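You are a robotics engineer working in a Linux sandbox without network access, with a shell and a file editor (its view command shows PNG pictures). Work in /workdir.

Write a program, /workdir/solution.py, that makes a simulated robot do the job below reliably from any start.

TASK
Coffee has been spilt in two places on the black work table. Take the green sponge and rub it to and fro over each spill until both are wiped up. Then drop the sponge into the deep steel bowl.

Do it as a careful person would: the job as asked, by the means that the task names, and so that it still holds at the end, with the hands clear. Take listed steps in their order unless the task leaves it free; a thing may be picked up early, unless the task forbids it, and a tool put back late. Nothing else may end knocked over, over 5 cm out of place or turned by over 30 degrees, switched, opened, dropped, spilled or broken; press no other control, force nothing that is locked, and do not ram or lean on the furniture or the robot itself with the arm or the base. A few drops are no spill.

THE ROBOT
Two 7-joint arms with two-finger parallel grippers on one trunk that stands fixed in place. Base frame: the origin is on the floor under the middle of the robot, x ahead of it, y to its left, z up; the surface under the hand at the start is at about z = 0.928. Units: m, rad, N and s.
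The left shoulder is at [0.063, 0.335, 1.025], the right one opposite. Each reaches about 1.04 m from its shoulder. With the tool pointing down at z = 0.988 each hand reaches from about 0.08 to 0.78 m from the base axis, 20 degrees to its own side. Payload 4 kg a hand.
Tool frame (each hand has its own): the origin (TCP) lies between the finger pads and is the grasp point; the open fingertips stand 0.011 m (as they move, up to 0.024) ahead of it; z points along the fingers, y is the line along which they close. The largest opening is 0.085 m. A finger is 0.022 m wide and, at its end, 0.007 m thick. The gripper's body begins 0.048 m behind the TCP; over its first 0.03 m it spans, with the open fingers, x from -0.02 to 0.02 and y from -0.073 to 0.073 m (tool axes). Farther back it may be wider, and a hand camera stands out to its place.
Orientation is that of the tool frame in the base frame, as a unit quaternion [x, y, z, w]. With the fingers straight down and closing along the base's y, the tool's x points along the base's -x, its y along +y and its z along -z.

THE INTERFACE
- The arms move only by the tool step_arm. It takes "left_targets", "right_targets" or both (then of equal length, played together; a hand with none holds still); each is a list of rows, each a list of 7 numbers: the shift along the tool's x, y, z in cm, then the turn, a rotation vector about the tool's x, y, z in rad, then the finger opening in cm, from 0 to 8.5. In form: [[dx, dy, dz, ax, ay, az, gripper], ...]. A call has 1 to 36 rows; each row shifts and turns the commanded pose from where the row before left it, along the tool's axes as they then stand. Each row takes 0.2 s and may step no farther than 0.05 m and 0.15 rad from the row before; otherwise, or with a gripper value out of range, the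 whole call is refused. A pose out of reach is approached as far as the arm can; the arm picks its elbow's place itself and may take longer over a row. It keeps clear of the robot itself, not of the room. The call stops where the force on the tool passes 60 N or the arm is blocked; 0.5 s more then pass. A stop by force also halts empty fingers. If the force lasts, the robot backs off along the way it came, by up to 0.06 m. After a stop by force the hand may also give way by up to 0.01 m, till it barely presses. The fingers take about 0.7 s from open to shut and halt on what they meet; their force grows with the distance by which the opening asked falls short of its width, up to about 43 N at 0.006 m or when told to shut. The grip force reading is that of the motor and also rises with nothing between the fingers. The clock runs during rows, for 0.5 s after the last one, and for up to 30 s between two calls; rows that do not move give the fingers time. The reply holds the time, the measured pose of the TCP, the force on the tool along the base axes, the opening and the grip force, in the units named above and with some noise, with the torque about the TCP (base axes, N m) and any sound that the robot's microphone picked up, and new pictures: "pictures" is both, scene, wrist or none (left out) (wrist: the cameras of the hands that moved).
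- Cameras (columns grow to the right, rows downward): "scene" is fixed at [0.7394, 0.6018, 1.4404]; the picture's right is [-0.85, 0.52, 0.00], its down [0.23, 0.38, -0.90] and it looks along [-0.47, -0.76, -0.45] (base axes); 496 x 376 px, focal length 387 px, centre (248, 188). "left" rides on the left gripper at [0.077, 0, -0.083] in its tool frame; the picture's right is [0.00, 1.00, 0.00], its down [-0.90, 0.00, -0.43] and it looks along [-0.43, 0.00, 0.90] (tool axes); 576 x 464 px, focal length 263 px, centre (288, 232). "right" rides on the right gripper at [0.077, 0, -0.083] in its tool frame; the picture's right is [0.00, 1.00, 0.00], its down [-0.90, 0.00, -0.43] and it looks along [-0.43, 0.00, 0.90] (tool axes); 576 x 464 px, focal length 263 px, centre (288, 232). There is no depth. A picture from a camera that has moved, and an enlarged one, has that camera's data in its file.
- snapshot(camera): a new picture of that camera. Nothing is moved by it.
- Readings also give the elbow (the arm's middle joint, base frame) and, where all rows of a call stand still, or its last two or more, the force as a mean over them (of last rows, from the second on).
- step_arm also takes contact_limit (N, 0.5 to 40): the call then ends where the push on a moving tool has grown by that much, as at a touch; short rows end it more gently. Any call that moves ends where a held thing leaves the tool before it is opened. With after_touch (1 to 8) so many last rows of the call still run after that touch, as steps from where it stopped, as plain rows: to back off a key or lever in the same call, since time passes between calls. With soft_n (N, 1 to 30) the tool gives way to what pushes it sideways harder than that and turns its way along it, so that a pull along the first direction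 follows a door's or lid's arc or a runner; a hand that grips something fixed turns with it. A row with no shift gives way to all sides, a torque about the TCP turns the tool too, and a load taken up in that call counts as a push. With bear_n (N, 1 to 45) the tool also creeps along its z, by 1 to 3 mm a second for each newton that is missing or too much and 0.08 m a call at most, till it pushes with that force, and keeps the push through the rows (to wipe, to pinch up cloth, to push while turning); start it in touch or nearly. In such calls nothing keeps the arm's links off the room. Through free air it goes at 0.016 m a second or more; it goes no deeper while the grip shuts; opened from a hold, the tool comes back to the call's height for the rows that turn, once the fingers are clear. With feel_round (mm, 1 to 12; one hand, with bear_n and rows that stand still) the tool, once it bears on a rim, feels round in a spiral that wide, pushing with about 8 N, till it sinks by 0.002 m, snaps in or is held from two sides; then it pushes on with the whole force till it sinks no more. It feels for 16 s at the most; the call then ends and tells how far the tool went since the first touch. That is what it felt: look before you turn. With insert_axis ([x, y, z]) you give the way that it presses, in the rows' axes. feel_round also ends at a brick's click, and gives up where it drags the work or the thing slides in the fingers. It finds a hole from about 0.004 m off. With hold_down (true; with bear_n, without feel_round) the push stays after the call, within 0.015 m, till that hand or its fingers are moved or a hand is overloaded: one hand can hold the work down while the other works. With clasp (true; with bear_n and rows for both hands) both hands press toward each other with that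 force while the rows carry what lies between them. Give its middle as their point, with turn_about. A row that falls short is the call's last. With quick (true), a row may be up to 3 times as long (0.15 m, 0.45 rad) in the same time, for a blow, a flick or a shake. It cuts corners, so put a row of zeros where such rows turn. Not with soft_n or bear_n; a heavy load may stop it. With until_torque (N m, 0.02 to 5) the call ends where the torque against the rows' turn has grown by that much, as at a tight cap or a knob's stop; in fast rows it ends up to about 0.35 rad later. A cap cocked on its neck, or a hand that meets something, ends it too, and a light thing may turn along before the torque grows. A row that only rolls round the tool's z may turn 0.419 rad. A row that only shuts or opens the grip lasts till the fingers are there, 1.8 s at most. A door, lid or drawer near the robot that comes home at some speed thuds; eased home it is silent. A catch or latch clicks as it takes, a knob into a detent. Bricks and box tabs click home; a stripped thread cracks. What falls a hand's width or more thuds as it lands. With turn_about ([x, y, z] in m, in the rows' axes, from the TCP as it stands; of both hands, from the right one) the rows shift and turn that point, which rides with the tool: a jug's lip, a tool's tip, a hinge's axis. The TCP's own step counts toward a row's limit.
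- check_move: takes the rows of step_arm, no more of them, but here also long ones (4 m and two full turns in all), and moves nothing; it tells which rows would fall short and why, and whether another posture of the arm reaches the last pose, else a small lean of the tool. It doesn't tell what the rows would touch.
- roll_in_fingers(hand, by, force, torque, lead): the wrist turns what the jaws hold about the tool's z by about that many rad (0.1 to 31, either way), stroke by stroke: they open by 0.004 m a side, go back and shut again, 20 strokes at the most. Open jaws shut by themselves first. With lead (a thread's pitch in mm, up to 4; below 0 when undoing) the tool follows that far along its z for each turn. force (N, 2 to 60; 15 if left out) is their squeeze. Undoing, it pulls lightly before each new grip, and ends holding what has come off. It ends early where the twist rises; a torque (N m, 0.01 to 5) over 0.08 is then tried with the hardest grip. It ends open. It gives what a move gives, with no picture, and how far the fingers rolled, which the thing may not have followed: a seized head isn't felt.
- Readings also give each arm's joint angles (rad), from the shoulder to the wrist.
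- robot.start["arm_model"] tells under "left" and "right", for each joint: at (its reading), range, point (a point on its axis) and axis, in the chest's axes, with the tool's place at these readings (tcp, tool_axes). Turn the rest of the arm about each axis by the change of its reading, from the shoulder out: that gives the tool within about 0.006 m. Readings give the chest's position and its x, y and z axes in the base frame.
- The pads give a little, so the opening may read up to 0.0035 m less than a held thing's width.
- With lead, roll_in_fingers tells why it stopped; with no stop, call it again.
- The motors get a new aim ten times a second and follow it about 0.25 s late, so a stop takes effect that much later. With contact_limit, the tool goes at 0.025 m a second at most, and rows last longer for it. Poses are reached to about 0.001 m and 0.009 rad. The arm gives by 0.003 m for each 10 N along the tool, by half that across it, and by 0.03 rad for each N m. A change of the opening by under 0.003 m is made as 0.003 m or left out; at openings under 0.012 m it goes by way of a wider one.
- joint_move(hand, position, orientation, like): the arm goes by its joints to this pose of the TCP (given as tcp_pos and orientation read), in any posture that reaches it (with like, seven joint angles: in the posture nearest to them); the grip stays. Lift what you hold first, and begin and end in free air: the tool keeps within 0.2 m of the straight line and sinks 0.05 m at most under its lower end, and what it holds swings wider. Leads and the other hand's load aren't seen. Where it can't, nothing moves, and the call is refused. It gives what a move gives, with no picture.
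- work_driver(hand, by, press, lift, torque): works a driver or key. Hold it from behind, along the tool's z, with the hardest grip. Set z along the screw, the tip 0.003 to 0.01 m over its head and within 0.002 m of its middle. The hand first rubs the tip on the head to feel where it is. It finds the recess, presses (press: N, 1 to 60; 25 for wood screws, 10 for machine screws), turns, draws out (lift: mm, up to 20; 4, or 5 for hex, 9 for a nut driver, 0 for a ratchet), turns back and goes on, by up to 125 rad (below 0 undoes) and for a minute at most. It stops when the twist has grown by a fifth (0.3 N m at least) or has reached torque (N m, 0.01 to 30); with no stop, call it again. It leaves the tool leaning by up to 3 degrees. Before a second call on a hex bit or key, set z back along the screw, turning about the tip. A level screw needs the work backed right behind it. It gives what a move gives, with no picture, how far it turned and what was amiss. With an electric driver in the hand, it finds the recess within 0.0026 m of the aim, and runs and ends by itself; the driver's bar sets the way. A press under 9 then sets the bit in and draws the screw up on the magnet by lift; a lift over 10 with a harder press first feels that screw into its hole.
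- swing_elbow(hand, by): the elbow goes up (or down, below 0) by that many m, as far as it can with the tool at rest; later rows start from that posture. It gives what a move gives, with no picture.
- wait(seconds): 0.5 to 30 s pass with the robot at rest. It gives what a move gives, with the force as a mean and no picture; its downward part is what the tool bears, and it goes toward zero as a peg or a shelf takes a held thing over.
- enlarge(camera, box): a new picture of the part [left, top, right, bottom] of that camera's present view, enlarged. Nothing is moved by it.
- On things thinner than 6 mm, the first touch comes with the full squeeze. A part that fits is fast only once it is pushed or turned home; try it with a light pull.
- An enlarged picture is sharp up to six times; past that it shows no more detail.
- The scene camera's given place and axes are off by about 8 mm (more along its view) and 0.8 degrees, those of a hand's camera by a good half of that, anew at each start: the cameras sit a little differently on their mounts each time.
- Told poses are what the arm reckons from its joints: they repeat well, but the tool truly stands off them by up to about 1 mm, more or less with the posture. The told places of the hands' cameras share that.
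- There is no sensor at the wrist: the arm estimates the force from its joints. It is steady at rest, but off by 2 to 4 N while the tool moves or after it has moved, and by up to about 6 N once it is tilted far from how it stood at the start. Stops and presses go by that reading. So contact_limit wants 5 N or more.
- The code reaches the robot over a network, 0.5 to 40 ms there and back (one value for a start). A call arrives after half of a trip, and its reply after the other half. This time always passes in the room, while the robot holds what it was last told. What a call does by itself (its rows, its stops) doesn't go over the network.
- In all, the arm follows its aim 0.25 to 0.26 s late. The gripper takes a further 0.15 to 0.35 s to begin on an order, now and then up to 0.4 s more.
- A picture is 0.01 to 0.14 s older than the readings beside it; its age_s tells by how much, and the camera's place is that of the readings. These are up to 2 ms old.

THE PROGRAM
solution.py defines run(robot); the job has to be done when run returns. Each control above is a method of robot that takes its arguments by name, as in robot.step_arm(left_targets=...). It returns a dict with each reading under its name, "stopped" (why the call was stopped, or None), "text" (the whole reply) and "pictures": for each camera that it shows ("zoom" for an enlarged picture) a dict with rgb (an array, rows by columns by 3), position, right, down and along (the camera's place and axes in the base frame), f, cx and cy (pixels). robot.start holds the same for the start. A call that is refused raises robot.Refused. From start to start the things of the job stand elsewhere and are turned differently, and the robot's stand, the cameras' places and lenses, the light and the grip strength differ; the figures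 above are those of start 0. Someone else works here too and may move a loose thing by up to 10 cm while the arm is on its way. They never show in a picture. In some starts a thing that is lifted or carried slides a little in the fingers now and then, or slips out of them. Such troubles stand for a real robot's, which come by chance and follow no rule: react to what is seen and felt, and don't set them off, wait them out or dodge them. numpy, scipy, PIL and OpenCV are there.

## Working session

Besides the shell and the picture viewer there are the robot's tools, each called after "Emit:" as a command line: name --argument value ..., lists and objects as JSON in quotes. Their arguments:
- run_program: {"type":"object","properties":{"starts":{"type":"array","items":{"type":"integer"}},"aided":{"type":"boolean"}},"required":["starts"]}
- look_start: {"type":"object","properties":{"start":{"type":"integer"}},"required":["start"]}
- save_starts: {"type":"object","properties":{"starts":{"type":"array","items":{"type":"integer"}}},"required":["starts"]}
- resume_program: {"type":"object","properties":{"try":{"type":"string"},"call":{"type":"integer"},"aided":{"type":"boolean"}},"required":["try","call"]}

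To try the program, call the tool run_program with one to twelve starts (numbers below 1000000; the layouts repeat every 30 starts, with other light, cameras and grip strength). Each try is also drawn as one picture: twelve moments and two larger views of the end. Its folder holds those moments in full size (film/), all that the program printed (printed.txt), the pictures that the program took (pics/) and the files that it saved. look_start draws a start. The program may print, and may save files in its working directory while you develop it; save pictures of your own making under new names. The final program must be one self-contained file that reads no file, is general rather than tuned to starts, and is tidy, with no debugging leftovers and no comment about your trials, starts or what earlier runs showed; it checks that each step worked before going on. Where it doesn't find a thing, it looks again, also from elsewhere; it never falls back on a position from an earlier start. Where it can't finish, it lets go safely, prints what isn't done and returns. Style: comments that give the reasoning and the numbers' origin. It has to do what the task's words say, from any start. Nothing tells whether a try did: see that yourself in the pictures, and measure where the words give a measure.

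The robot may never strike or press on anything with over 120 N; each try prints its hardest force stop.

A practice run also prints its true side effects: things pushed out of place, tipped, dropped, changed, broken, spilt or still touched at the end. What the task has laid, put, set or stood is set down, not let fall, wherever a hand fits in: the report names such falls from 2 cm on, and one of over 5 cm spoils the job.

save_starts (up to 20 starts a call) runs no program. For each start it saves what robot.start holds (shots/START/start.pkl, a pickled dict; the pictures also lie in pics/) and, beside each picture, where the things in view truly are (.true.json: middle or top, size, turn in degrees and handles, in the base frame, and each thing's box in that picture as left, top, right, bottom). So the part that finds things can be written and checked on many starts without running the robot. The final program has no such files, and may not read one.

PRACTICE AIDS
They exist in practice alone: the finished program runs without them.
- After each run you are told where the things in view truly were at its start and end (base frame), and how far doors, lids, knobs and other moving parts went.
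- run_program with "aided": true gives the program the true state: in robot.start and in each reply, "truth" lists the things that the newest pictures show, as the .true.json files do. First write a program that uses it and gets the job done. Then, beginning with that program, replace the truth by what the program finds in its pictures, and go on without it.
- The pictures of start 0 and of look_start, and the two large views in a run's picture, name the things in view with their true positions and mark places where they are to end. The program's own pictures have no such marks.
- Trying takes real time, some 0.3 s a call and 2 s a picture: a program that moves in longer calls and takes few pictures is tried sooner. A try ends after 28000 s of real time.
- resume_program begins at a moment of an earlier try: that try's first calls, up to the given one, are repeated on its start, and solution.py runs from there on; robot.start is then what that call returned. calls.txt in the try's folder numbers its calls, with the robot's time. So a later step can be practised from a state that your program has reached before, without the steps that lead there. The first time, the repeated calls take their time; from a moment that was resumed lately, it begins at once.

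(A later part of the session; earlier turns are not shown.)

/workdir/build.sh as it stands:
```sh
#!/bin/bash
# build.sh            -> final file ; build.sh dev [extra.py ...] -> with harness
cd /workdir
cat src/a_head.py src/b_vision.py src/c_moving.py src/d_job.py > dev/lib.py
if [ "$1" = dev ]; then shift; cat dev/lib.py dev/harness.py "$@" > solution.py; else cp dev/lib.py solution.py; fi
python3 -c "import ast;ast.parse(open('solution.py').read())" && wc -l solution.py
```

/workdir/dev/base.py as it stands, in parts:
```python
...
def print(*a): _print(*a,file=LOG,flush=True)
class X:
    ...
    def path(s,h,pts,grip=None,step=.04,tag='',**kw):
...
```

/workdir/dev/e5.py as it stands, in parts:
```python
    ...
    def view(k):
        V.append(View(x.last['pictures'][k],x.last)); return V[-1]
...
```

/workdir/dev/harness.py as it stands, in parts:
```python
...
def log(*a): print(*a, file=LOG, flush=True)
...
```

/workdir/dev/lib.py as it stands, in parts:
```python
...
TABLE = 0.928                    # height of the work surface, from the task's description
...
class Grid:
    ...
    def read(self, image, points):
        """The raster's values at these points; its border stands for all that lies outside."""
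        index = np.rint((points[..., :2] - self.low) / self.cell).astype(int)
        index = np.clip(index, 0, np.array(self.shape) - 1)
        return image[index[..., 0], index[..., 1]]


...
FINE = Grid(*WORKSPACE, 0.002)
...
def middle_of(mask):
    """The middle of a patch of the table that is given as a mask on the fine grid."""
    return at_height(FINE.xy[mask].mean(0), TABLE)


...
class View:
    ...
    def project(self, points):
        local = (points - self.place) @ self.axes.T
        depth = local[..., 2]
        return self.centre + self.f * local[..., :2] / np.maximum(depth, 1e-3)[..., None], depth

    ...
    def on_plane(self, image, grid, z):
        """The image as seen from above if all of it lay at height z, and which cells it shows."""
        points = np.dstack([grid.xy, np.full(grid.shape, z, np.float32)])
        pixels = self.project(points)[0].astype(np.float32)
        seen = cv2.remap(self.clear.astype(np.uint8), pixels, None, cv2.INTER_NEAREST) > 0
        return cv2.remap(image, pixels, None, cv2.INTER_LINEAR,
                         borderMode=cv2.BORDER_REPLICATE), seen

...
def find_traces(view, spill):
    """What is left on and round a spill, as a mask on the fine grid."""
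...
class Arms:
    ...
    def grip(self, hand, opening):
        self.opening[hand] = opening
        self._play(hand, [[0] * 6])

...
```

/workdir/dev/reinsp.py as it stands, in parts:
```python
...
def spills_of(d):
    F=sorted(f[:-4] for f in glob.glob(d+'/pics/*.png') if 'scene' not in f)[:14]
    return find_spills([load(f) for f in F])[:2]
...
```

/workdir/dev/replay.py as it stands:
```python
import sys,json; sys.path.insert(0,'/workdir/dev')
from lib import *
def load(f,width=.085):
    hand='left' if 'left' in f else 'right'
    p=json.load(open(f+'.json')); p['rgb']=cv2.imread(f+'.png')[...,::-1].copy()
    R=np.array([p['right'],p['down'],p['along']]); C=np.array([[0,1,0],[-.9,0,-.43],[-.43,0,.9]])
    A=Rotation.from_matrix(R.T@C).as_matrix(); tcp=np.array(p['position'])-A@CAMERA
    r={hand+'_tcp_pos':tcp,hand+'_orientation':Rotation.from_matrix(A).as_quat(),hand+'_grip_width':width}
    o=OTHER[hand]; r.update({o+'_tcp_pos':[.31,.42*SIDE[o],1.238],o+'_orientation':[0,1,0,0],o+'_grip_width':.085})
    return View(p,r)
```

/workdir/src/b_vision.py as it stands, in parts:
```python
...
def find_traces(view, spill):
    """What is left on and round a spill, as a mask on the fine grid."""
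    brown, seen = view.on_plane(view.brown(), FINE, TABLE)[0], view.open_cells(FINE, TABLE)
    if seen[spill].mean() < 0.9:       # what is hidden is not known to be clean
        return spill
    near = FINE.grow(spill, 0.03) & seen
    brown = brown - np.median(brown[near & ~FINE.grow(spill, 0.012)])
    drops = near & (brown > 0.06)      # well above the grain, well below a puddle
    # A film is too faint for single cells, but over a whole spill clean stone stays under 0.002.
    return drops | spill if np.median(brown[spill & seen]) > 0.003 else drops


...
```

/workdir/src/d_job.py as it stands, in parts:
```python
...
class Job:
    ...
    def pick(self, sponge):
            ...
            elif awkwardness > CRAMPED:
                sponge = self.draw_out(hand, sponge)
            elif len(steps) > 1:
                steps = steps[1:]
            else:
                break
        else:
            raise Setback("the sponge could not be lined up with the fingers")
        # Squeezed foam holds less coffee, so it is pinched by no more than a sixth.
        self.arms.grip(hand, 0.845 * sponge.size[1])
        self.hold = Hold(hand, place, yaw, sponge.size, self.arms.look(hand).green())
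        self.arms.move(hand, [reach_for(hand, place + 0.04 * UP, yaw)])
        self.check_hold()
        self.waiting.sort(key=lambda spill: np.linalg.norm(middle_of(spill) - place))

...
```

View /workdir/dev/o.png

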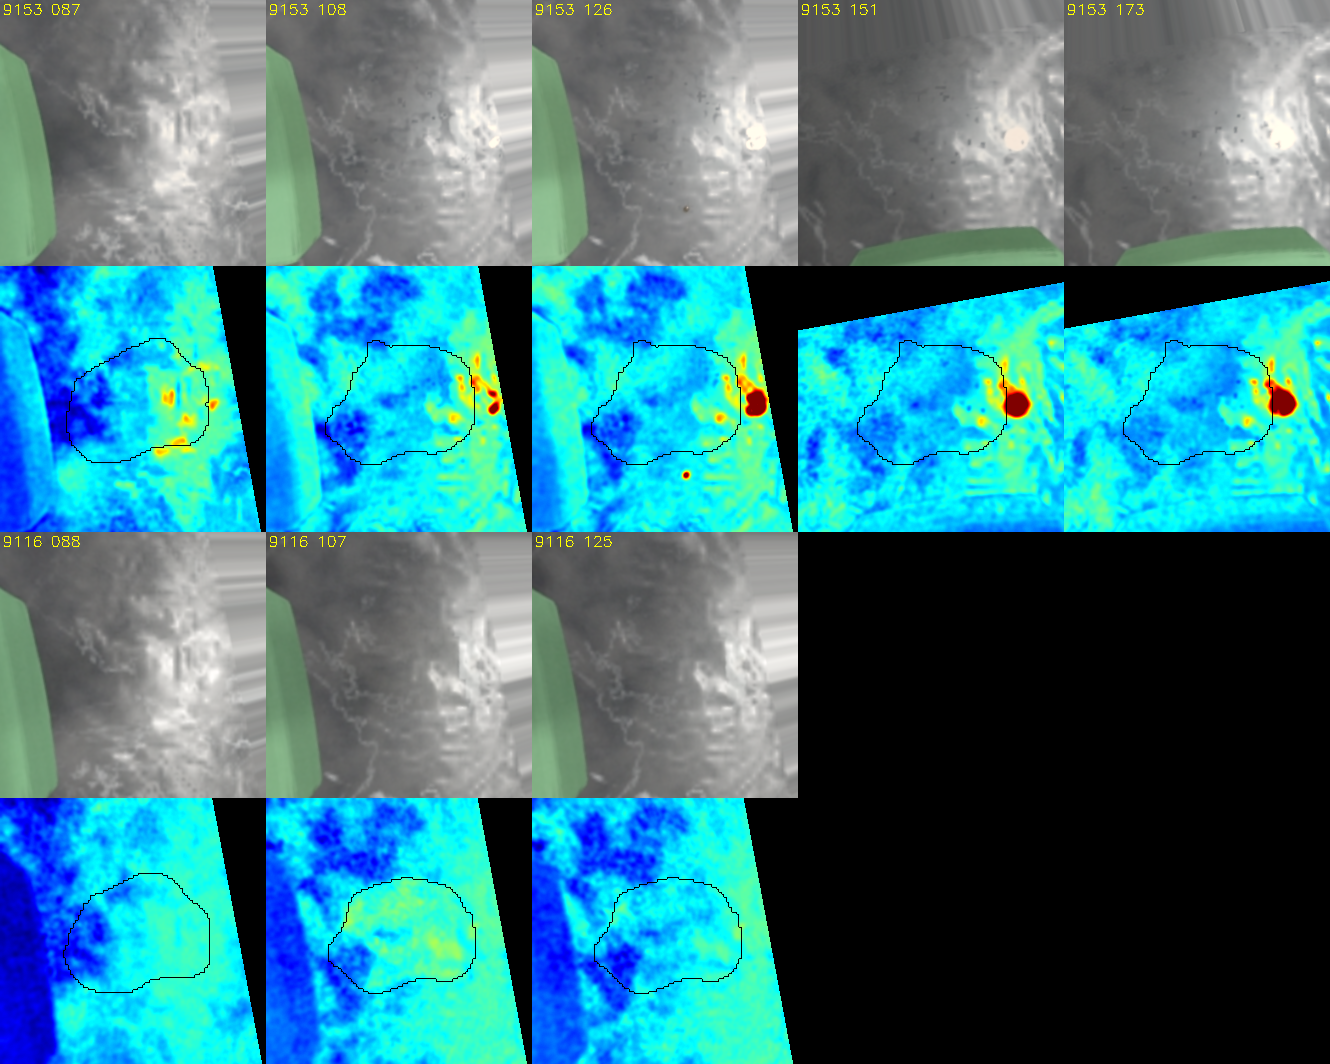

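```bash
cd /workdir; python3 - <<'E'
import sys; sys.path.insert(0,'/workdir/dev')
from reinsp import *
d='runs/034_start9153'; S=spills_of(d); m=min(S,key=lambda s:middle_of(s)[1]); c=middle_of(m); T=[]
for n in('108','126','151','173'):
    v=load(f'{d}/pics/{n}_left',.05); u=v.project(c)[0].astype(int); im=cv2.imread(f'{d}/pics/{n}_left.png')
    y0=max(0,u[1]-100); T.append(cv2.resize(im[y0:y0+190,u[0]-120:u[0]+120],None,fx=3,fy=3,interpolation=cv2.INTER_CUBIC))
    left=find_traces(v,m); col=v.on_plane(v.rgb,FINE,TABLE)[0]; print(n,'spot rgb',np.median(col[left],axis=0),'table grey',v.grey,'spill-area level',np.median(col[m].mean(-1)))
cv2.imwrite('dev/o.png',np.vstack([np.hstack(T[:2]),np.hstack(T[2:])]))
E
```

```text
108 spot rgb [279.4383  253.84593 228.79134] table grey 59.35930252075195 spill-area level 85.9137
126 spot rgb [278.61813 252.75009 228.26697] table grey 59.2598762512207 spill-area level 86.43493
151 spot rgb [240.98476 218.302   196.81296] table grey 43.19240188598633 spill-area level 68.73799
173 spot rgb [284.08414 256.09625 229.43799] table grey 53.754241943359375 spill-area level 85.00071
```

View /workdir/dev/o.png

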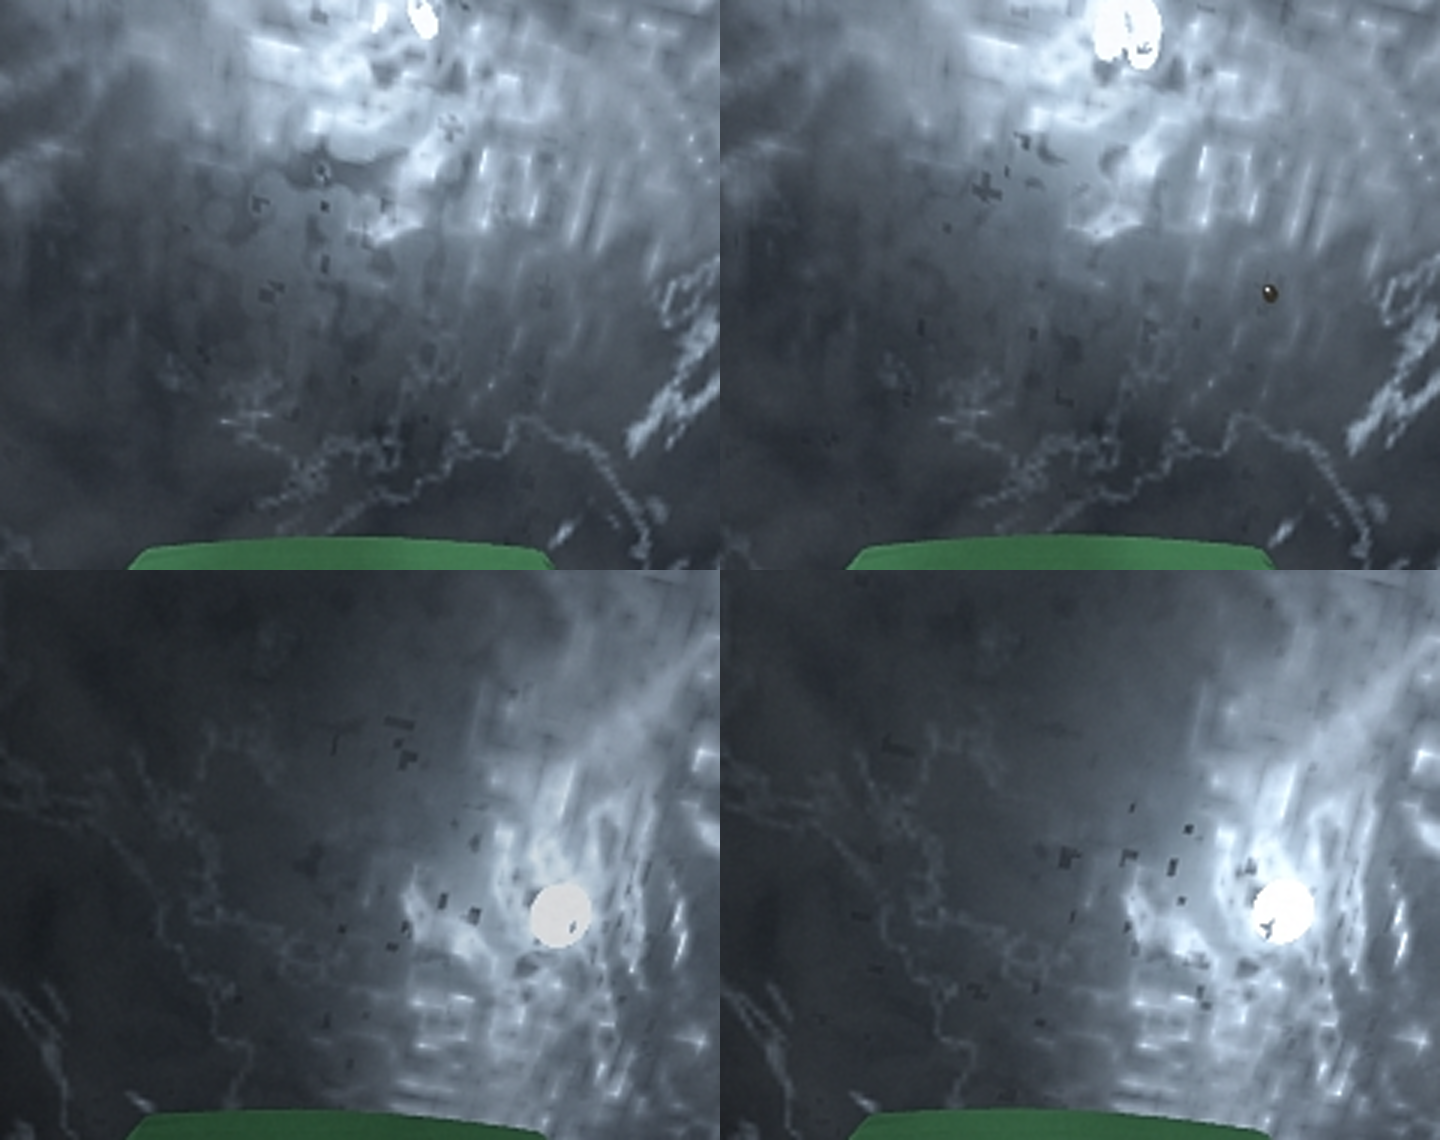

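```bash
cd /workdir
python3 - <<'E'
p='src/b_vision.py'; s=open(p).read()
a='''    drops = near & (brown > 0.06)      # well above the grain, well below a puddle
'''
b='''    # Coffee is darker than the stone. Burnt-out glare is not, but may pass for brown in blue light.
    shade = view.on_plane(view.rgb[..., 1], FINE, TABLE)[0]
    dark = shade < 1.5 * np.median(shade[near])
    drops = near & dark & (brown > 0.06)               # well above the grain, well below a puddle
'''
assert s.count(a)==1; open(p,'w').write(s.replace(a,b))
E
awk 'length>100{print FILENAME": "FNR": "length}' src/*.py; ./build.sh dev; python3 dev/reinsp.py; grep -h "^rub .* F " runs/02[56]_*/log.txt | awk '$4==36' | sed 's/.*F \[//; s/\] w//; s/ q .*//; s/,//g' | awk '{z[NR]=$3; w[$4]++; s+=$3; g+=$5} END{for(k in w)print "width",k,w[k]; print "mean Fz",s/NR,"grip",g/NR}'
```

```text
982 solution.py
034_start9153 087 drops 0.0 cm2 tint -0.0022 seen 1.00 base 0.0035 left 0
034_start9153 108 drops 0.2 cm2 tint -0.0022 seen 1.00 base 0.0000 left 0
034_start9153 126 drops 1.2 cm2 tint -0.0020 seen 1.00 base 0.0002 left 2
034_start9153 151 drops 1.7 cm2 tint -0.0035 seen 1.00 base 0.0012 left 0
034_start9153 173 drops 2.1 cm2 tint -0.0036 seen 1.00 base 0.0006 left 0
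034_start9116 088 drops 0.0 cm2 tint 0.0001 seen 1.00 base 0.0064 left 0
034_start9116 107 drops 0.0 cm2 tint 0.0043 seen 1.00 base 0.0024 left 2071
034_start9116 125 drops 0.0 cm2 tint -0.0017 seen 1.00 base 0.0028 left 0
width 0.0504 12
width 0.0513 16
width 0.0505 16
width 0.0483 4
width 0.05 5
width 0.0508 43
width 0.0488 3
width 0.0499 6
width 0.0501 7
width 0.0512 1
mean Fz 2.79823 grip 4.3646
```

Emit:
run_program --starts '[9153]'

```text
start 9153: the program ran to its end; ended at 287 s after 124 calls; force stops 0; side effects: none; picture: runs/035_start9153/film.png
truly, at the start (base frame, m): green sponge middle [0.57, 0.2, 0.943]; deep steel bowl middle [0.42, -0.301, 0.978], turned -5.0 degrees; brass pestle middle [0.575, -0.115, 0.998], turned -90.0 degrees; brass mortar middle [0.64, -0.21, 0.964], turned -90.0 degrees; cream jug middle [0.622, 0.071, 0.978], turned 110.0 degrees; dried lime middle [0.696, -0.087, 0.942], turned -90.0 degrees; front noodle roll middle [0.704, 0.3, 1.016], turned to 0.0 degrees (shut 0.0, open 360.0); sour cherry middle [0.593, -0.372, 0.942], turned -90.0 degrees; saucer middle [0.605, -0.36, 0.937], turned -90.0 degrees
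truly, at the end (base frame, m): green sponge middle [0.422, -0.302, 0.963]; deep steel bowl middle [0.42, -0.301, 0.978], turned -5.0 degrees; sour cherry middle [0.593, -0.372, 0.942], turned -90.0 degrees; sour cherry middle [0.593, -0.349, 0.942], turned -90.0 degrees; saucer middle [0.605, -0.36, 0.937], turned -90.0 degrees; sour cherry middle [0.616, -0.372, 0.942], turned -90.0 degrees; sour cherry middle [0.616, -0.349, 0.942], turned -90.0 degrees
truly, parts that move: front noodle roll turns from 0 (shut) to 360 (open) degrees: 0 at the start, 0 to 0 on the way, 0 at the end; noodle roller crank turns from 0 (shut) to 360 (open) degrees: 0 at the start, 0 to 0 on the way, 0 at the end; cherry stoner plunger slides from 0 (shut) to 22 (open) mm: -0 at the start, -0 to -0 on the way, -0 at the end; back noodle roll turns from 0 (shut) to 360 (open) degrees: 0 at the start, 0 to 0 on the way, 0 at the end; butter churn crank turns from 0 (shut) to 360 (open) degrees: 0 at the start, 0 to 0 on the way, 0 at the end; churn dasher turns from 0 (shut) to 360 (open) degrees: 0 at the start, 0 to 0 on the way, 0 at the end
Both spills are wiped up and the sponge is in the bowl.
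```

```bash
cd /workdir; ./build.sh; grep -E "^(pick|rub) .* F |INSPECT|HOLD" runs/035_start9153/log.txt | cut -c1-125; for d in runs/026_*; do echo $d; grep "^rub .* F " $d/log.txt | awk '$4==36' | sed 's/.*F \[//; s/\] w//; s/ q .*//; s/,//g' | awk '{s+=$3; g+=$5; w=$4} END{print "mean Fz",s/NR,"grip",g/NR,"w",w}'; done
```

```text
911 solution.py
pick 40.1 l 1 [ 0.5606  0.2193  1.1883 -2.8972 -0.1314 -0.4182] F [0.2, -0.5, -1.1] w 0.0853 0.1 q [0.44, 1.328, -0.161, 1.23
pick 47.8 l 36 [ 0.5711  0.1957  1.1895  1.609  -0.0264 -0.0967] F [1.9, 1.4, -1.2] w 0.0853 0.0 q [1.304, 0.771, -0.759, 1.9
pick 49.1 l 4 [ 0.5706  0.1949  1.0876  1.7449 -0.0013 -0.0015] F [-0.1, 0.3, 1.6] w 0.0853 0.0 q [1.319, 1.035, -0.745, 1.80
pick 56.5 l 3 [ 0.5676  0.1998  1.0066  1.7365 -0.0015  0.0013] F [1.6, 0.8, 2.6] w 0.0853 0.1 q [0.375, 1.257, -0.199, 1.368
pick 60.0 l 2 [ 0.5681  0.1997  0.957   1.7449 -0.0002  0.0028] F [3.0, 0.9, 2.9] w 0.0853 0.0 q [0.368, 1.358, -0.216, 1.234
pick 62.4 l 1 [ 0.5683  0.2006  0.9587  1.7478  0.0033 -0.0054] F [1.9, -0.8, 2.9] w 0.048 5.2 q [0.372, 1.363, -0.211, 1.227
pick 64.2 l 1 [ 0.5678  0.2007  0.9954  1.7478 -0.0015  0.0013] F [2.8, 0.5, -0.3] w 0.0476 4.4 q [0.377, 1.285, -0.206, 1.33
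HOLD iou 0.914
rub 69.4 l 8 [0.4857 0.226  0.9753 1.7449 0.001  0.0043] F [0.0, -0.2, 1.5] w 0.0476 4.5 q [0.379, 1.639, -0.152, 1.154, -1.8
HOLD iou 0.923
rub 71.8 l 1 [0.4863 0.2273 0.9578 1.7449 0.0028 0.0002] F [1.3, -0.5, 6.5] w 0.048 5.1 q [0.375, 1.674, -0.161, 1.1, -1.824]
rub 80.1 l 36 [ 0.4254  0.1777  0.9553  1.7549 -0.0008 -0.0072] F [3.0, 1.8, 3.7] w 0.048 5.5 q [0.346, 1.824, -0.117, 1.026,
rub 87.8 l 36 [ 0.4185  0.2145  0.9547  1.7521 -0.0005 -0.01  ] F [3.0, 2.5, 4.5] w 0.048 5.6 q [0.349, 1.881, -0.103, 1.007,
rub 95.5 l 36 [ 0.3829  0.1698  0.9545  1.7506 -0.0028 -0.0003] F [-2.3, -0.7, 3.2] w 0.048 5.6 q [0.349, 1.923, -0.094, 1.0,
rub 103.2 l 36 [0.3769 0.2062 0.9543 1.7506 0.     0.    ] F [-2.1, 1.2, 3.1] w 0.048 5.5 q [0.349, 1.979, -0.077, 0.986, -2.
rub 110.9 l 36 [ 0.4607  0.184   0.9541  1.7506 -0.0003  0.0028] F [-2.1, -2.0, 4.9] w 0.048 5.4 q [0.379, 1.719, -0.159, 1.0
rub 116.8 l 27 [0.4842 0.2278 0.9543 1.7521 0.0028 0.0003] F [-2.5, 1.2, 4.8] w 0.048 4.8 q [0.426, 1.688, -0.182, 1.089, -1.
INSPECT drops 0.0 cm2 tint -0.0021 seen 1.00
rub 124.7 l 9 [ 0.3613 -0.0012  0.9742  1.7549  0.0003 -0.0028] F [0.5, -0.6, 3.2] w 0.0476 4.3 q [0.251, 1.611, -0.101, 1.14
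HOLD iou 0.921
rub 127.0 l 1 [ 0.3605 -0.002   0.9567  1.7549  0.0005 -0.0056] F [-0.1, -0.6, 3.2] w 0.048 5.3 q [0.248, 1.646, -0.106, 1.09
rub 135.5 l 36 [ 0.4672 -0.0228  0.9554  1.7549 -0.0003  0.0028] F [2.6, 2.3, 2.6] w 0.048 5.4 q [0.269, 1.3, -0.166, 1.246, 
rub 143.3 l 36 [0.4507 0.0559 0.9553 1.7521 0.0005 0.01  ] F [-2.3, -1.0, 3.3] w 0.048 5.1 q [0.305, 1.534, -0.161, 1.154, -2
rub 151.0 l 36 [ 0.3971 -0.0336  0.9553  1.7534  0.0036  0.0074] F [1.2, 4.2, 4.6] w 0.048 5.2 q [0.291, 1.466, -0.159, 1.18,
rub 158.7 l 36 [ 0.4531  0.0572  0.9554  1.7549 -0.0003  0.0028] F [4.1, 0.5, 4.5] w 0.0476 5.1 q [0.332, 1.539, -0.169, 1.14
rub 166.4 l 36 [ 0.4917  0.0227  0.9549  1.7521 -0.001   0.0113] F [-3.9, -1.6, 4.6] w 0.048 4.8 q [0.323, 1.332, -0.199, 1.2
rub 174.1 l 36 [ 0.3836  0.0431  0.9557  1.7549 -0.0049  0.0067] F [0.6, -0.5, 4.9] w 0.048 5.3 q [0.34, 1.696, -0.15, 1.084,
rub 180.0 l 27 [0.361  0.0004 0.9556 1.7549 0.0026 0.0031] F [2.8, 3.4, 5.7] w 0.048 4.9 q [0.326, 1.646, -0.148, 1.105, -2.4
INSPECT drops 1.4 cm2 tint -0.0020 seen 1.00
rub 193.6 l 36 [ 0.472  -0.0787  1.0822 -2.9594 -0.0109 -0.013 ] F [2.4, 1.6, -0.7] w 0.0476 4.7 q [-0.513, 0.761, 0.335, 1.7
rub 194.7 l 3 [ 0.4711 -0.0783  0.9759 -2.9594 -0.0034 -0.0063] F [0.6, 0.8, -0.9] w 0.0476 4.8 q [-0.51, 1.061, 0.347, 1.401
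HOLD iou 0.908
rub 198.3 l 1 [ 0.4709 -0.0787  0.9577 -2.9594  0.002   0.0002] F [-0.2, 1.4, 1.9] w 0.048 5.3 q [-0.48, 1.091, 0.333, 1.36, 
rub 207.0 l 36 [ 0.4896  0.0303  0.9551 -2.9594 -0.002  -0.0002] F [1.3, -2.4, 3.5] w 0.048 5.2 q [-0.524, 1.346, 0.319, 1.23
rub 214.7 l 36 [ 0.4073  0.0564  0.9548 -2.9574  0.006   0.0006] F [1.1, 3.2, 3.4] w 0.048 5.4 q [-0.565, 1.639, 0.276, 1.119
rub 222.4 l 36 [ 0.4655 -0.0456  0.9542 -2.9574  0.008   0.0007] F [-0.7, 3.3, 4.0] w 0.048 5.4 q [-0.508, 1.213, 0.337, 1.30
rub 230.1 l 36 [ 0.4837  0.0667  0.9551 -2.9594 -0.002  -0.0002] F [0.7, -3.1, 2.8] w 0.048 5.5 q [-0.546, 1.443, 0.312, 1.19
rub 237.8 l 36 [ 0.4137  0.0195  0.9542 -2.9554  0.0058  0.0025] F [-0.6, 3.8, 6.1] w 0.048 5.2 q [-0.567, 1.538, 0.307, 1.16
rub 245.5 l 36 [ 0.5023 -0.0408  0.9545 -2.9594  0.0014  0.0062] F [-1.7, -0.5, 4.2] w 0.048 5.3 q [-0.51, 1.103, 0.353, 1.35
rub 253.2 l 36 [ 0.4141  0.0173  0.9549 -2.9594 -0.0018 -0.0022] F [0.8, -2.8, 3.7] w 0.048 5.5 q [-0.567, 1.541, 0.304, 1.15
rub 259.2 l 27 [ 0.4699 -0.0763  0.9549 -2.9594  0.0036  0.0043] F [-1.2, 1.1, 2.6] w 0.0476 5.2 q [-0.524, 1.098, 0.363, 1.3
INSPECT drops 2.1 cm2 tint -0.0036 seen 1.00
runs/026_start6034
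mean Fz 3.14 grip 4.27 w 0.0505
runs/026_start6096
mean Fz 1.28 grip 4.25 w 0.0513
runs/026_start6191
mean Fz 3.45 grip 4.46875 w 0.0508
runs/026_start6254
mean Fz 1.34545 grip 4.31818 w 0.0501
```

```bash
cd /workdir
python3 - <<'E'
import glob,re,collections
R=collections.defaultdict(list)
for d in sorted(glob.glob('runs/0*')):
    r,s=d[5:].split('_start')
    if int(r)<9: continue
    try: L=open(d+'/log.txt').read().split('\n')
    except: continue
    prev=1
    for l in L:
        m=re.search(r'^pick .* w ([\d.]+) ([\d.]+) q',l)
        if m:
            w,f=map(float,m.groups())
            if prev>.08 and .04<w<.06: R[int(s)].append((r,round(w*1000,1),f))
            prev=w
import numpy as np
for s,v in R.items():
    if len(v)>1: print(s,v)
W=np.array([v[0][1:] for v in R.values()]); print(len(W),np.sort(W[:,0])); print(np.corrcoef(W.T)[0,1],np.polyfit(W[:,0],W[:,1],1))
E
```

```text
16 [('009', 50.3, 4.7), ('009', 50.3, 4.2), ('009', 50.3, 4.2), ('009', 50.3, 5.0), ('009', 50.3, 4.2), ('009', 50.3, 4.2), ('010', 50.3, 4.4), ('011', 50.3, 4.3), ('012', 50.3, 4.6)]
17 [('010', 51.3, 4.1), ('010', 51.3, 3.3), ('010', 50.8, 4.3), ('010', 50.8, 3.6), ('011', 51.3, 3.9)]
34 [('010', 50.5, 4.3), ('011', 50.5, 4.3), ('012', 50.5, 4.6)]
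66 [('010', 50.4, 3.7), ('011', 50.4, 4.5)]
30 [('013', 50.3, 4.2), ('013', 50.3, 4.2)]
38 [('013', 50.5, 4.8), ('013', 49.3, 0.0), ('013', 50.0, 4.5)]
40 [('013', 50.7, 4.1), ('013', 50.7, 4.1), ('013', 50.7, 4.7)]
41 [('013', 50.8, 4.4), ('013', 50.8, 4.5)]
36 [('014', 50.4, 3.9), ('014', 50.0, 4.0)]
61 [('014', 49.7, 4.1), ('014', 50.1, 5.0)]
73 [('014', 50.8, 4.2), ('014', 49.2, 0.1), ('014', 50.8, 4.4)]
100 [('020', 50.4, 4.4), ('020', 50.4, 4.3)]
92 [('020', 48.0, 5.5), ('020', 50.4, 4.2)]
6034 [('025', 50.5, 4.1), ('026', 50.5, 4.0)]
6096 [('025', 51.3, 4.1), ('026', 51.3, 4.0)]
6191 [('025', 50.8, 4.3), ('026', 50.8, 4.5)]
6254 [('025', 51.3, 4.7), ('026', 51.3, 4.4)]
52 [48.  48.  48.  48.  48.6 48.8 48.9 49.1 49.2 49.5 49.6 49.7 50.3 50.3
 50.3 50.3 50.3 50.4 50.4 50.4 50.4 50.4 50.4 50.4 50.4 50.4 50.4 50.5
 50.5 50.5 50.7 50.8 50.8 50.8 50.8 50.8 50.8 50.8 50.8 50.8 50.8 50.8
 50.8 50.9 51.1 51.2 51.3 51.3 51.3 51.3 51.3 51.3]
-0.5180462330834428 [-0.23401397 16.17581383]
```

```bash
cd /workdir; python3 - <<'E'
import sys,glob,re,pickle; sys.path.insert(0,'/workdir/dev')
from lib import *
R=[]
for d in sorted(glob.glob('runs/0*')):
    if d[5:8] not in('011','012','013','018','020','025','026','035'): continue
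    L=open(d+'/log.txt').read().split('\n')
    w=[float(re.search(r' w ([\d.]+)',l).group(1)) for l in L if l.startswith('rub ') and ' F ' in l]
    if w: R.append((w[-2],d))
R.sort(); T=[]
for w,d in R[:10]+R[-2:]:
    f=sorted(glob.glob(d+'/p*_inspect_left.pkl'))[-1]; p,r=pickle.load(open(f,'rb')); im=p['rgb'][:220,158:418,::-1]
    im=cv2.resize((255*(im/255)**.75).astype('u1'),(390,330),interpolation=cv2.INTER_CUBIC); cv2.putText(im,'%s w %.1f'%(d[5:].replace('_start',' '),1000*w),(4,18),0,.6,(0,255,255),2); T.append(im)
cv2.imwrite('dev/o.png',np.vstack([np.hstack(T[i:i+4]) for i in(0,4,8)]))
E
```

```text
(no output)
```

View /workdir/dev/o.png

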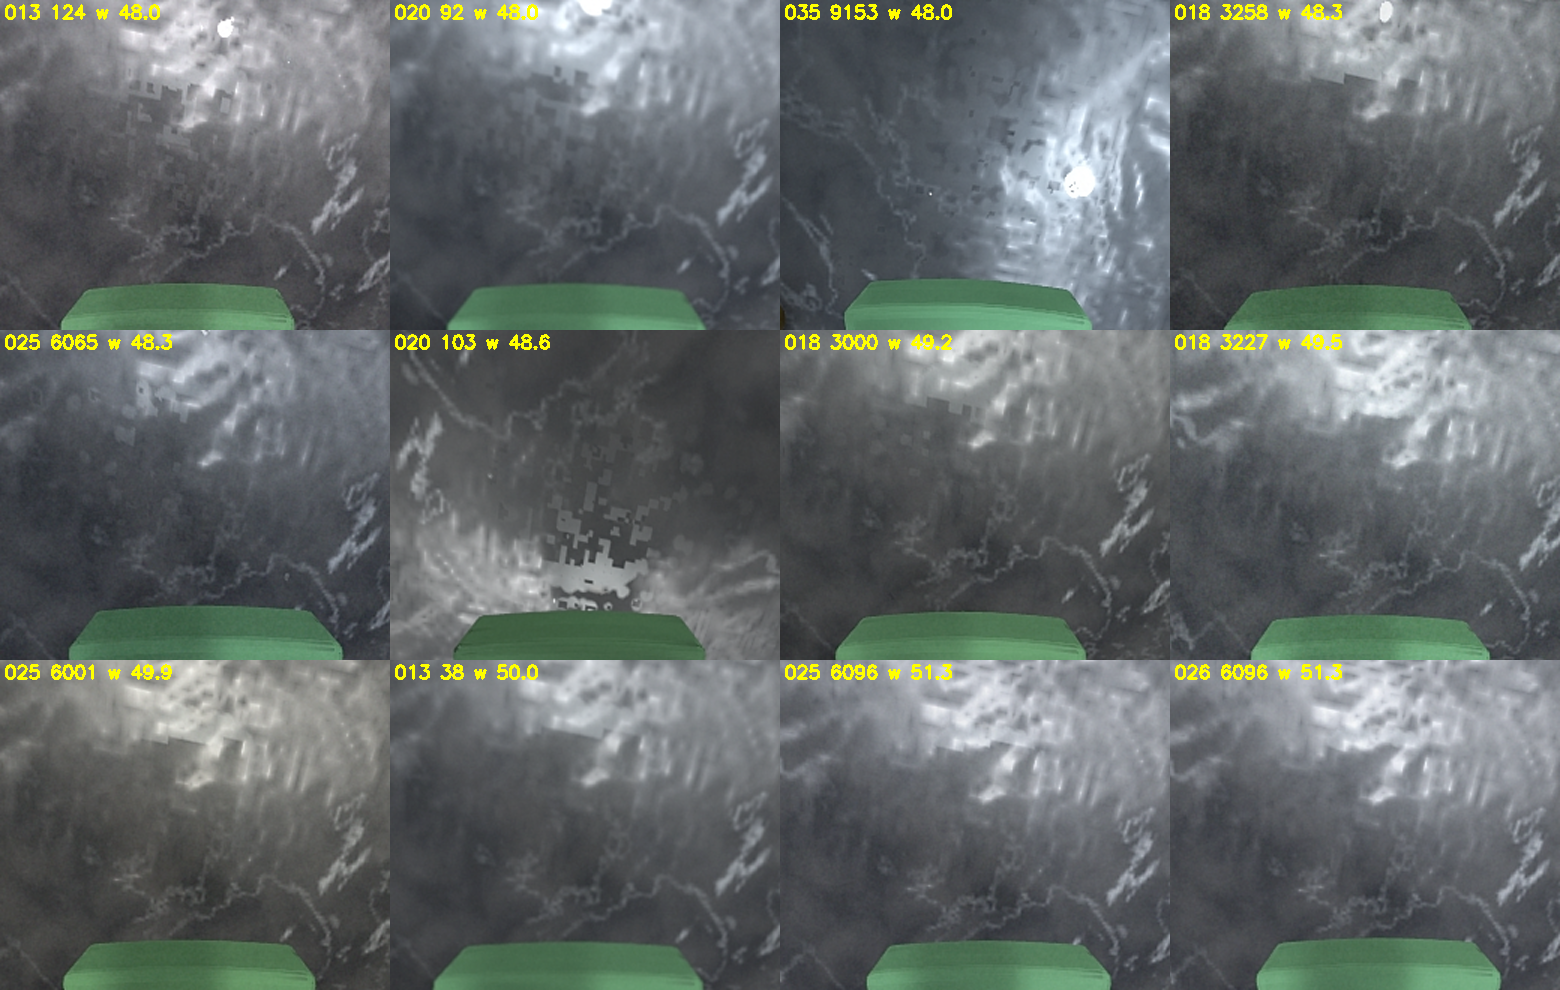

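```bash
cd /workdir; python3 - <<'E'
p='src/d_job.py'; s=open(p).read()
a='''        # Squeezed foam holds less coffee, so it is pinched by no more than a sixth.
        self.arms.grip(hand, 0.845 * sponge.size[1])
'''
b='''        # Foam that is squeezed by a sixth holds too little for both spills. The fingers land up
        # to 2 mm off, so an eighth is asked for.
        self.arms.grip(hand, 0.875 * sponge.size[1])
'''
assert s.count(a)==1; open(p,'w').write(s.replace(a,b))
E
./build.sh dev
```

```text
983 solution.py
```

Emit:
run_program --starts '[9153,124,3258,6065,40,6096]'

```text
start 9153: the program ran to its end; ended at 208 s after 105 calls; force stops 0; side effects: none; picture: runs/036_start9153/film.png
truly, at the start (base frame, m): green sponge middle [0.57, 0.2, 0.943]; deep steel bowl middle [0.42, -0.301, 0.978], turned -5.0 degrees; brass pestle middle [0.575, -0.115, 0.998], turned -90.0 degrees; brass mortar middle [0.64, -0.21, 0.964], turned -90.0 degrees; cream jug middle [0.622, 0.071, 0.978], turned 110.0 degrees; dried lime middle [0.696, -0.087, 0.942], turned -90.0 degrees; front noodle roll middle [0.704, 0.3, 1.016], turned to 0.0 degrees (shut 0.0, open 360.0); sour cherry middle [0.593, -0.372, 0.942], turned -90.0 degrees; saucer middle [0.605, -0.36, 0.937], turned -90.0 degrees
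truly, at the end (base frame, m): green sponge middle [0.423, -0.304, 0.963]; deep steel bowl middle [0.42, -0.301, 0.978], turned -5.0 degrees; sour cherry middle [0.593, -0.372, 0.942], turned -90.0 degrees; sour cherry middle [0.593, -0.349, 0.942], turned -90.0 degrees; saucer middle [0.605, -0.36, 0.937], turned -90.0 degrees; sour cherry middle [0.616, -0.372, 0.942], turned -90.0 degrees; sour cherry middle [0.616, -0.349, 0.942], turned -90.0 degrees
truly, parts that move: front noodle roll turns from 0 (shut) to 360 (open) degrees: 0 at the start, 0 to 0 on the way, 0 at the end; noodle roller crank turns from 0 (shut) to 360 (open) degrees: 0 at the start, 0 to 0 on the way, 0 at the end; cherry stoner plunger slides from 0 (shut) to 22 (open) mm: -0 at the start, -0 to -0 on the way, -0 at the end; back noodle roll turns from 0 (shut) to 360 (open) degrees: 0 at the start, 0 to 0 on the way, 0 at the end; butter churn crank turns from 0 (shut) to 360 (open) degrees: 0 at the start, 0 to 0 on the way, 0 at the end; churn dasher turns from 0 (shut) to 360 (open) degrees: 0 at the start, 0 to 0 on the way, 0 at the end
Both spills are wiped up and the sponge is in the bowl.

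start 124: the program ran to its end; ended at 206 s after 105 calls; force stops 0; side effects: none; picture: runs/036_start124/film.png
truly, at the start (base frame, m): green sponge middle [0.62, 0.25, 0.943]; deep steel bowl middle [0.437, -0.226, 0.978], turned 52.0 degrees; brass pestle middle [0.625, -0.065, 0.998], turned -90.0 degrees; brass mortar middle [0.69, -0.16, 0.964], turned -90.0 degrees; cream jug middle [0.672, 0.121, 0.978], turned 110.0 degrees; sour cherry middle [0.643, -0.299, 0.942], turned -90.0 degrees
truly, at the end (base frame, m): green sponge middle [0.437, -0.226, 0.964]; deep steel bowl middle [0.437, -0.226, 0.978], turned 52.0 degrees
truly, parts that move: cherry stoner plunger slides from 0 (shut) to 22 (open) mm: -0 at the start, -0 to -0 on the way, -0 at the end; front noodle roll turns from 0 (shut) to 360 (open) degrees: 0 at the start, 0 to 0 on the way, 0 at the end; back noodle roll turns from 0 (shut) to 360 (open) degrees: 0 at the start, 0 to 0 on the way, 0 at the end; noodle roller crank turns from 0 (shut) to 360 (open) degrees: 0 at the start, 0 to 0 on the way, 0 at the end; butter churn crank turns from 0 (shut) to 360 (open) degrees: 0 at the start, 0 to 0 on the way, 0 at the end; churn dasher turns from 0 (shut) to 360 (open) degrees: 0 at the start, 0 to 0 on the way, 0 at the end
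Both spills are wiped up and the sponge is in the bowl.

start 3258: the program ran to its end; ended at 200 s after 104 calls; force stops 0; side effects: none; picture: runs/036_start3258/film.png
truly, at the start (base frame, m): green sponge middle [0.62, 0.2, 0.943]; deep steel bowl middle [0.461, -0.371, 0.978], turned 128.0 degrees; brass pestle middle [0.625, -0.115, 0.998], turned -90.0 degrees; cream jug middle [0.672, 0.071, 0.978], turned 110.0 degrees; brass mortar middle [0.69, -0.21, 0.964], turned -90.0 degrees
truly, at the end (base frame, m): green sponge middle [0.464, -0.38, 0.96]; deep steel bowl middle [0.461, -0.371, 0.978], turned 128.0 degrees; sour cherry middle [0.643, -0.372, 0.942], turned -90.0 degrees
truly, parts that move: cherry stoner plunger slides from 0 (shut) to 22 (open) mm: -0 at the start, -0 to -0 on the way, -0 at the end; front noodle roll turns from 0 (shut) to 360 (open) degrees: 0 at the start, 0 to 0 on the way, 0 at the end; back noodle roll turns from 0 (shut) to 360 (open) degrees: 0 at the start, 0 to 0 on the way, 0 at the end; noodle roller crank turns from 0 (shut) to 360 (open) degrees: 0 at the start, 0 to 0 on the way, 0 at the end; butter churn crank turns from 0 (shut) to 360 (open) degrees: 0 at the start, 0 to 0 on the way, 0 at the end; churn dasher turns from 0 (shut) to 360 (open) degrees: 0 at the start, 0 to 0 on the way, 0 at the end
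Both spills are wiped up and the sponge is in the bowl.

start 6065: the program ran to its end; ended at 200 s after 105 calls; force stops 0; side effects: none; picture: runs/036_start6065/film.png
truly, at the start (base frame, m): green sponge middle [0.67, 0.2, 0.943]; deep steel bowl middle [0.462, -0.317, 0.978], turned 23.0 degrees; brass pestle middle [0.675, -0.115, 0.998], turned -90.0 degrees
truly, at the end (base frame, m): green sponge middle [0.46, -0.321, 0.962]; deep steel bowl middle [0.462, -0.317, 0.978], turned 23.0 degrees
truly, parts that move: cherry stoner plunger slides from 0 (shut) to 22 (open) mm: -0 at the start, -0 to -0 on the way, -0 at the end; front noodle roll turns from 0 (shut) to 360 (open) degrees: 0 at the start, 0 to 0 on the way, 0 at the end; back noodle roll turns from 0 (shut) to 360 (open) degrees: 0 at the start, 0 to 0 on the way, 0 at the end; noodle roller crank turns from 0 (shut) to 360 (open) degrees: 0 at the start, 0 to 0 on the way, 0 at the end; butter churn crank turns from 0 (shut) to 360 (open) degrees: 0 at the start, 0 to 0 on the way, 0 at the end; churn dasher turns from 0 (shut) to 360 (open) degrees: 0 at the start, 0 to 0 on the way, 0 at the end
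Both spills are wiped up and the sponge is in the bowl.

start 40: the program ran to its end; ended at 204 s after 105 calls; force stops 0; side effects: none; picture: runs/036_start40/film.png
truly, at the start (base frame, m): green sponge middle [0.62, 0.2, 0.943]; deep steel bowl middle [0.452, -0.18, 0.978], turned 61.0 degrees; brass pestle middle [0.625, -0.115, 0.998], turned -90.0 degrees; cream jug middle [0.672, 0.071, 0.978], turned 110.0 degrees; brass mortar middle [0.69, -0.21, 0.964], turned -90.0 degrees
truly, at the end (base frame, m): green sponge middle [0.45, -0.182, 0.963]; deep steel bowl middle [0.452, -0.18, 0.978], turned 61.0 degrees; sour cherry middle [0.643, -0.372, 0.942], turned -90.0 degrees
truly, parts that move: cherry stoner plunger slides from 0 (shut) to 22 (open) mm: -0 at the start, -0 to -0 on the way, -0 at the end; front noodle roll turns from 0 (shut) to 360 (open) degrees: 0 at the start, 0 to 0 on the way, 0 at the end; back noodle roll turns from 0 (shut) to 360 (open) degrees: 0 at the start, 0 to 0 on the way, 0 at the end; noodle roller crank turns from 0 (shut) to 360 (open) degrees: 0 at the start, 0 to 0 on the way, 0 at the end; butter churn crank turns from 0 (shut) to 360 (open) degrees: 0 at the start, 0 to 0 on the way, 0 at the end; churn dasher turns from 0 (shut) to 360 (open) degrees: 0 at the start, 0 to 0 on the way, 0 at the end
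Both spills are wiped up and the sponge is in the bowl.

start 6096: the program ran to its end; ended at 208 s after 110 calls; force stops 0; side effects: none; picture: runs/036_start6096/film.png
truly, at the start (base frame, m): green sponge middle [0.62, 0.25, 0.943]; deep steel bowl middle [0.452, -0.176, 0.978], turned 62.0 degrees; brass pestle middle [0.625, -0.065, 0.998], turned -90.0 degrees; cream jug middle [0.672, 0.122, 0.978], turned 110.0 degrees; brass mortar middle [0.69, -0.16, 0.964], turned -90.0 degrees
truly, at the end (base frame, m): green sponge middle [0.452, -0.179, 0.963]; deep steel bowl middle [0.452, -0.176, 0.978], turned 62.0 degrees
truly, parts that move: cherry stoner plunger slides from 0 (shut) to 22 (open) mm: -0 at the start, -0 to -0 on the way, -0 at the end; front noodle roll turns from 0 (shut) to 360 (open) degrees: 0 at the start, 0 to 0 on the way, 0 at the end; back noodle roll turns from 0 (shut) to 360 (open) degrees: 0 at the start, 0 to 0 on the way, 0 at the end; noodle roller crank turns from 0 (shut) to 360 (open) degrees: 0 at the start, 0 to 0 on the way, 0 at the end; butter churn crank turns from 0 (shut) to 360 (open) degrees: 0 at the start, 0 to 0 on the way, 0 at the end; churn dasher turns from 0 (shut) to 360 (open) degrees: 0 at the start, 0 to 0 on the way, 0 at the end
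Both spills are wiped up and the sponge is in the bowl.
```

```bash
cd /workdir; ./build.sh; python3 dev/summ.py 036; python3 - <<'E'
import sys,glob,re,pickle; sys.path.insert(0,'/workdir/dev')
from lib import *
T=[]
for d in sorted(glob.glob('runs/036*')):
    L=open(d+'/log.txt').read().split('\n')
    W=np.array([re.search(r' w ([\d.]+) ([\d.]+)',l).groups() for l in L if l.startswith(('rub ','inspect ')) and ' F ' in l],float); w=W[-3,0]
    print(d,'w',W[:,0].min(),W[:,0].max(),'force',W[:,1].min(),W[:,1].mean().round(1),[l[9:] for l in L if l.startswith('HOLD')])
    f=sorted(glob.glob(d+'/p*_inspect_left.pkl'))[-1]; p,r=pickle.load(open(f,'rb')); im=p['rgb'][:220,158:418,::-1]
    im=cv2.resize((255*(im/255)**.75).astype('u1'),(390,330),interpolation=cv2.INTER_CUBIC); cv2.putText(im,'%s w %.1f'%(d[5:].replace('_start',' '),1000*w),(4,18),0,.6,(0,255,255),2); T.append(im)
cv2.imwrite('dev/o.png',np.vstack([np.hstack(T[i:i+3]) for i in(0,3)]))
E
```

```text
912 solution.py
40 | drops/tint 0.0/-0 0.0/-1 | iou 0.95 | bowl .66 .65 .65 .83 | yaw [99] z 0.976 F 3 | drop z 1.033 lean 3 | looks 5  
      true gap/seen gap/crowding: drop 20/24/0.4 else 40/40/0.0 pick 17/18/3.1 rub 10/16/0.6
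124 | drops/tint 0.0/-0 0.0/-2 | iou 0.93 | bowl .83 .81 .83 .83 | yaw [100] z 0.976 F 5 | drop z 1.034 lean 7 | looks 5  
      true gap/seen gap/crowding: drop 23/24/0.4 else 40/40/0.0 pick 16/23/0.3 rub 22/27/0.3
3258 | drops/tint 0.0/-1 0.0/-2 | iou 0.94 | bowl .82 .82 .83 .81 | yaw [99, 100] z 0.975 F 6 | drop z 1.038 lean 32 | looks 5  
      true gap/seen gap/crowding: drop 20/25/0.3 else 34/40/0.0 pick 17/14/2.5 rub 26/19/0.5
6065 | drops/tint 0.0/0 0.0/-2 | iou 0.95 | bowl .87 .88 .88 .83 | yaw [99] z 0.976 F 4 | drop z 1.034 lean 22 | looks 5  
      true gap/seen gap/crowding: drop 24/23/0.4 else 38/40/0.0 pick 16/6/3.7 rub 18/10/1.3
6096 | drops/tint 0.0/-1 0.0/-3 | iou 0.92 | bowl .56 .56 .57 .84 | yaw [100] z 0.975 F 3 | drop z 1.029 lean 1 | looks 5  
      true gap/seen gap/crowding: drop 18/22/0.7 else 40/40/0.0 pick 17/15/1.9 rub 21/15/0.9
9153 | drops/tint 0.0/-2 0.0/-2 | iou 0.93 | bowl .87 .87 .89 .88 | yaw [99, 100] z 0.975 F 6 | drop z 1.034 lean 16 | looks 5  
      true gap/seen gap/crowding: drop 21/23/0.4 else 40/40/0.0 pick 16/22/0.5 rub 22/21/1.2
runs/036_start124 w 0.0508 0.0508 force 3.2 4.0 ['0.942', '0.942', '0.932']
runs/036_start3258 w 0.0504 0.0504 force 3.4 4.2 ['0.941', '0.946', '0.935']
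runs/036_start40 w 0.0507 0.0511 force 3.2 4.1 ['0.952', '0.958', '0.956']
runs/036_start6065 w 0.0508 0.0513 force 3.2 4.0 ['0.948', '0.950', '0.946']
runs/036_start6096 w 0.0513 0.0525 force 3.0 3.8 ['0.920', '0.931', '0.946']
runs/036_start9153 w 0.0504 0.0508 force 3.5 4.2 ['0.932', '0.942', '0.928']
```

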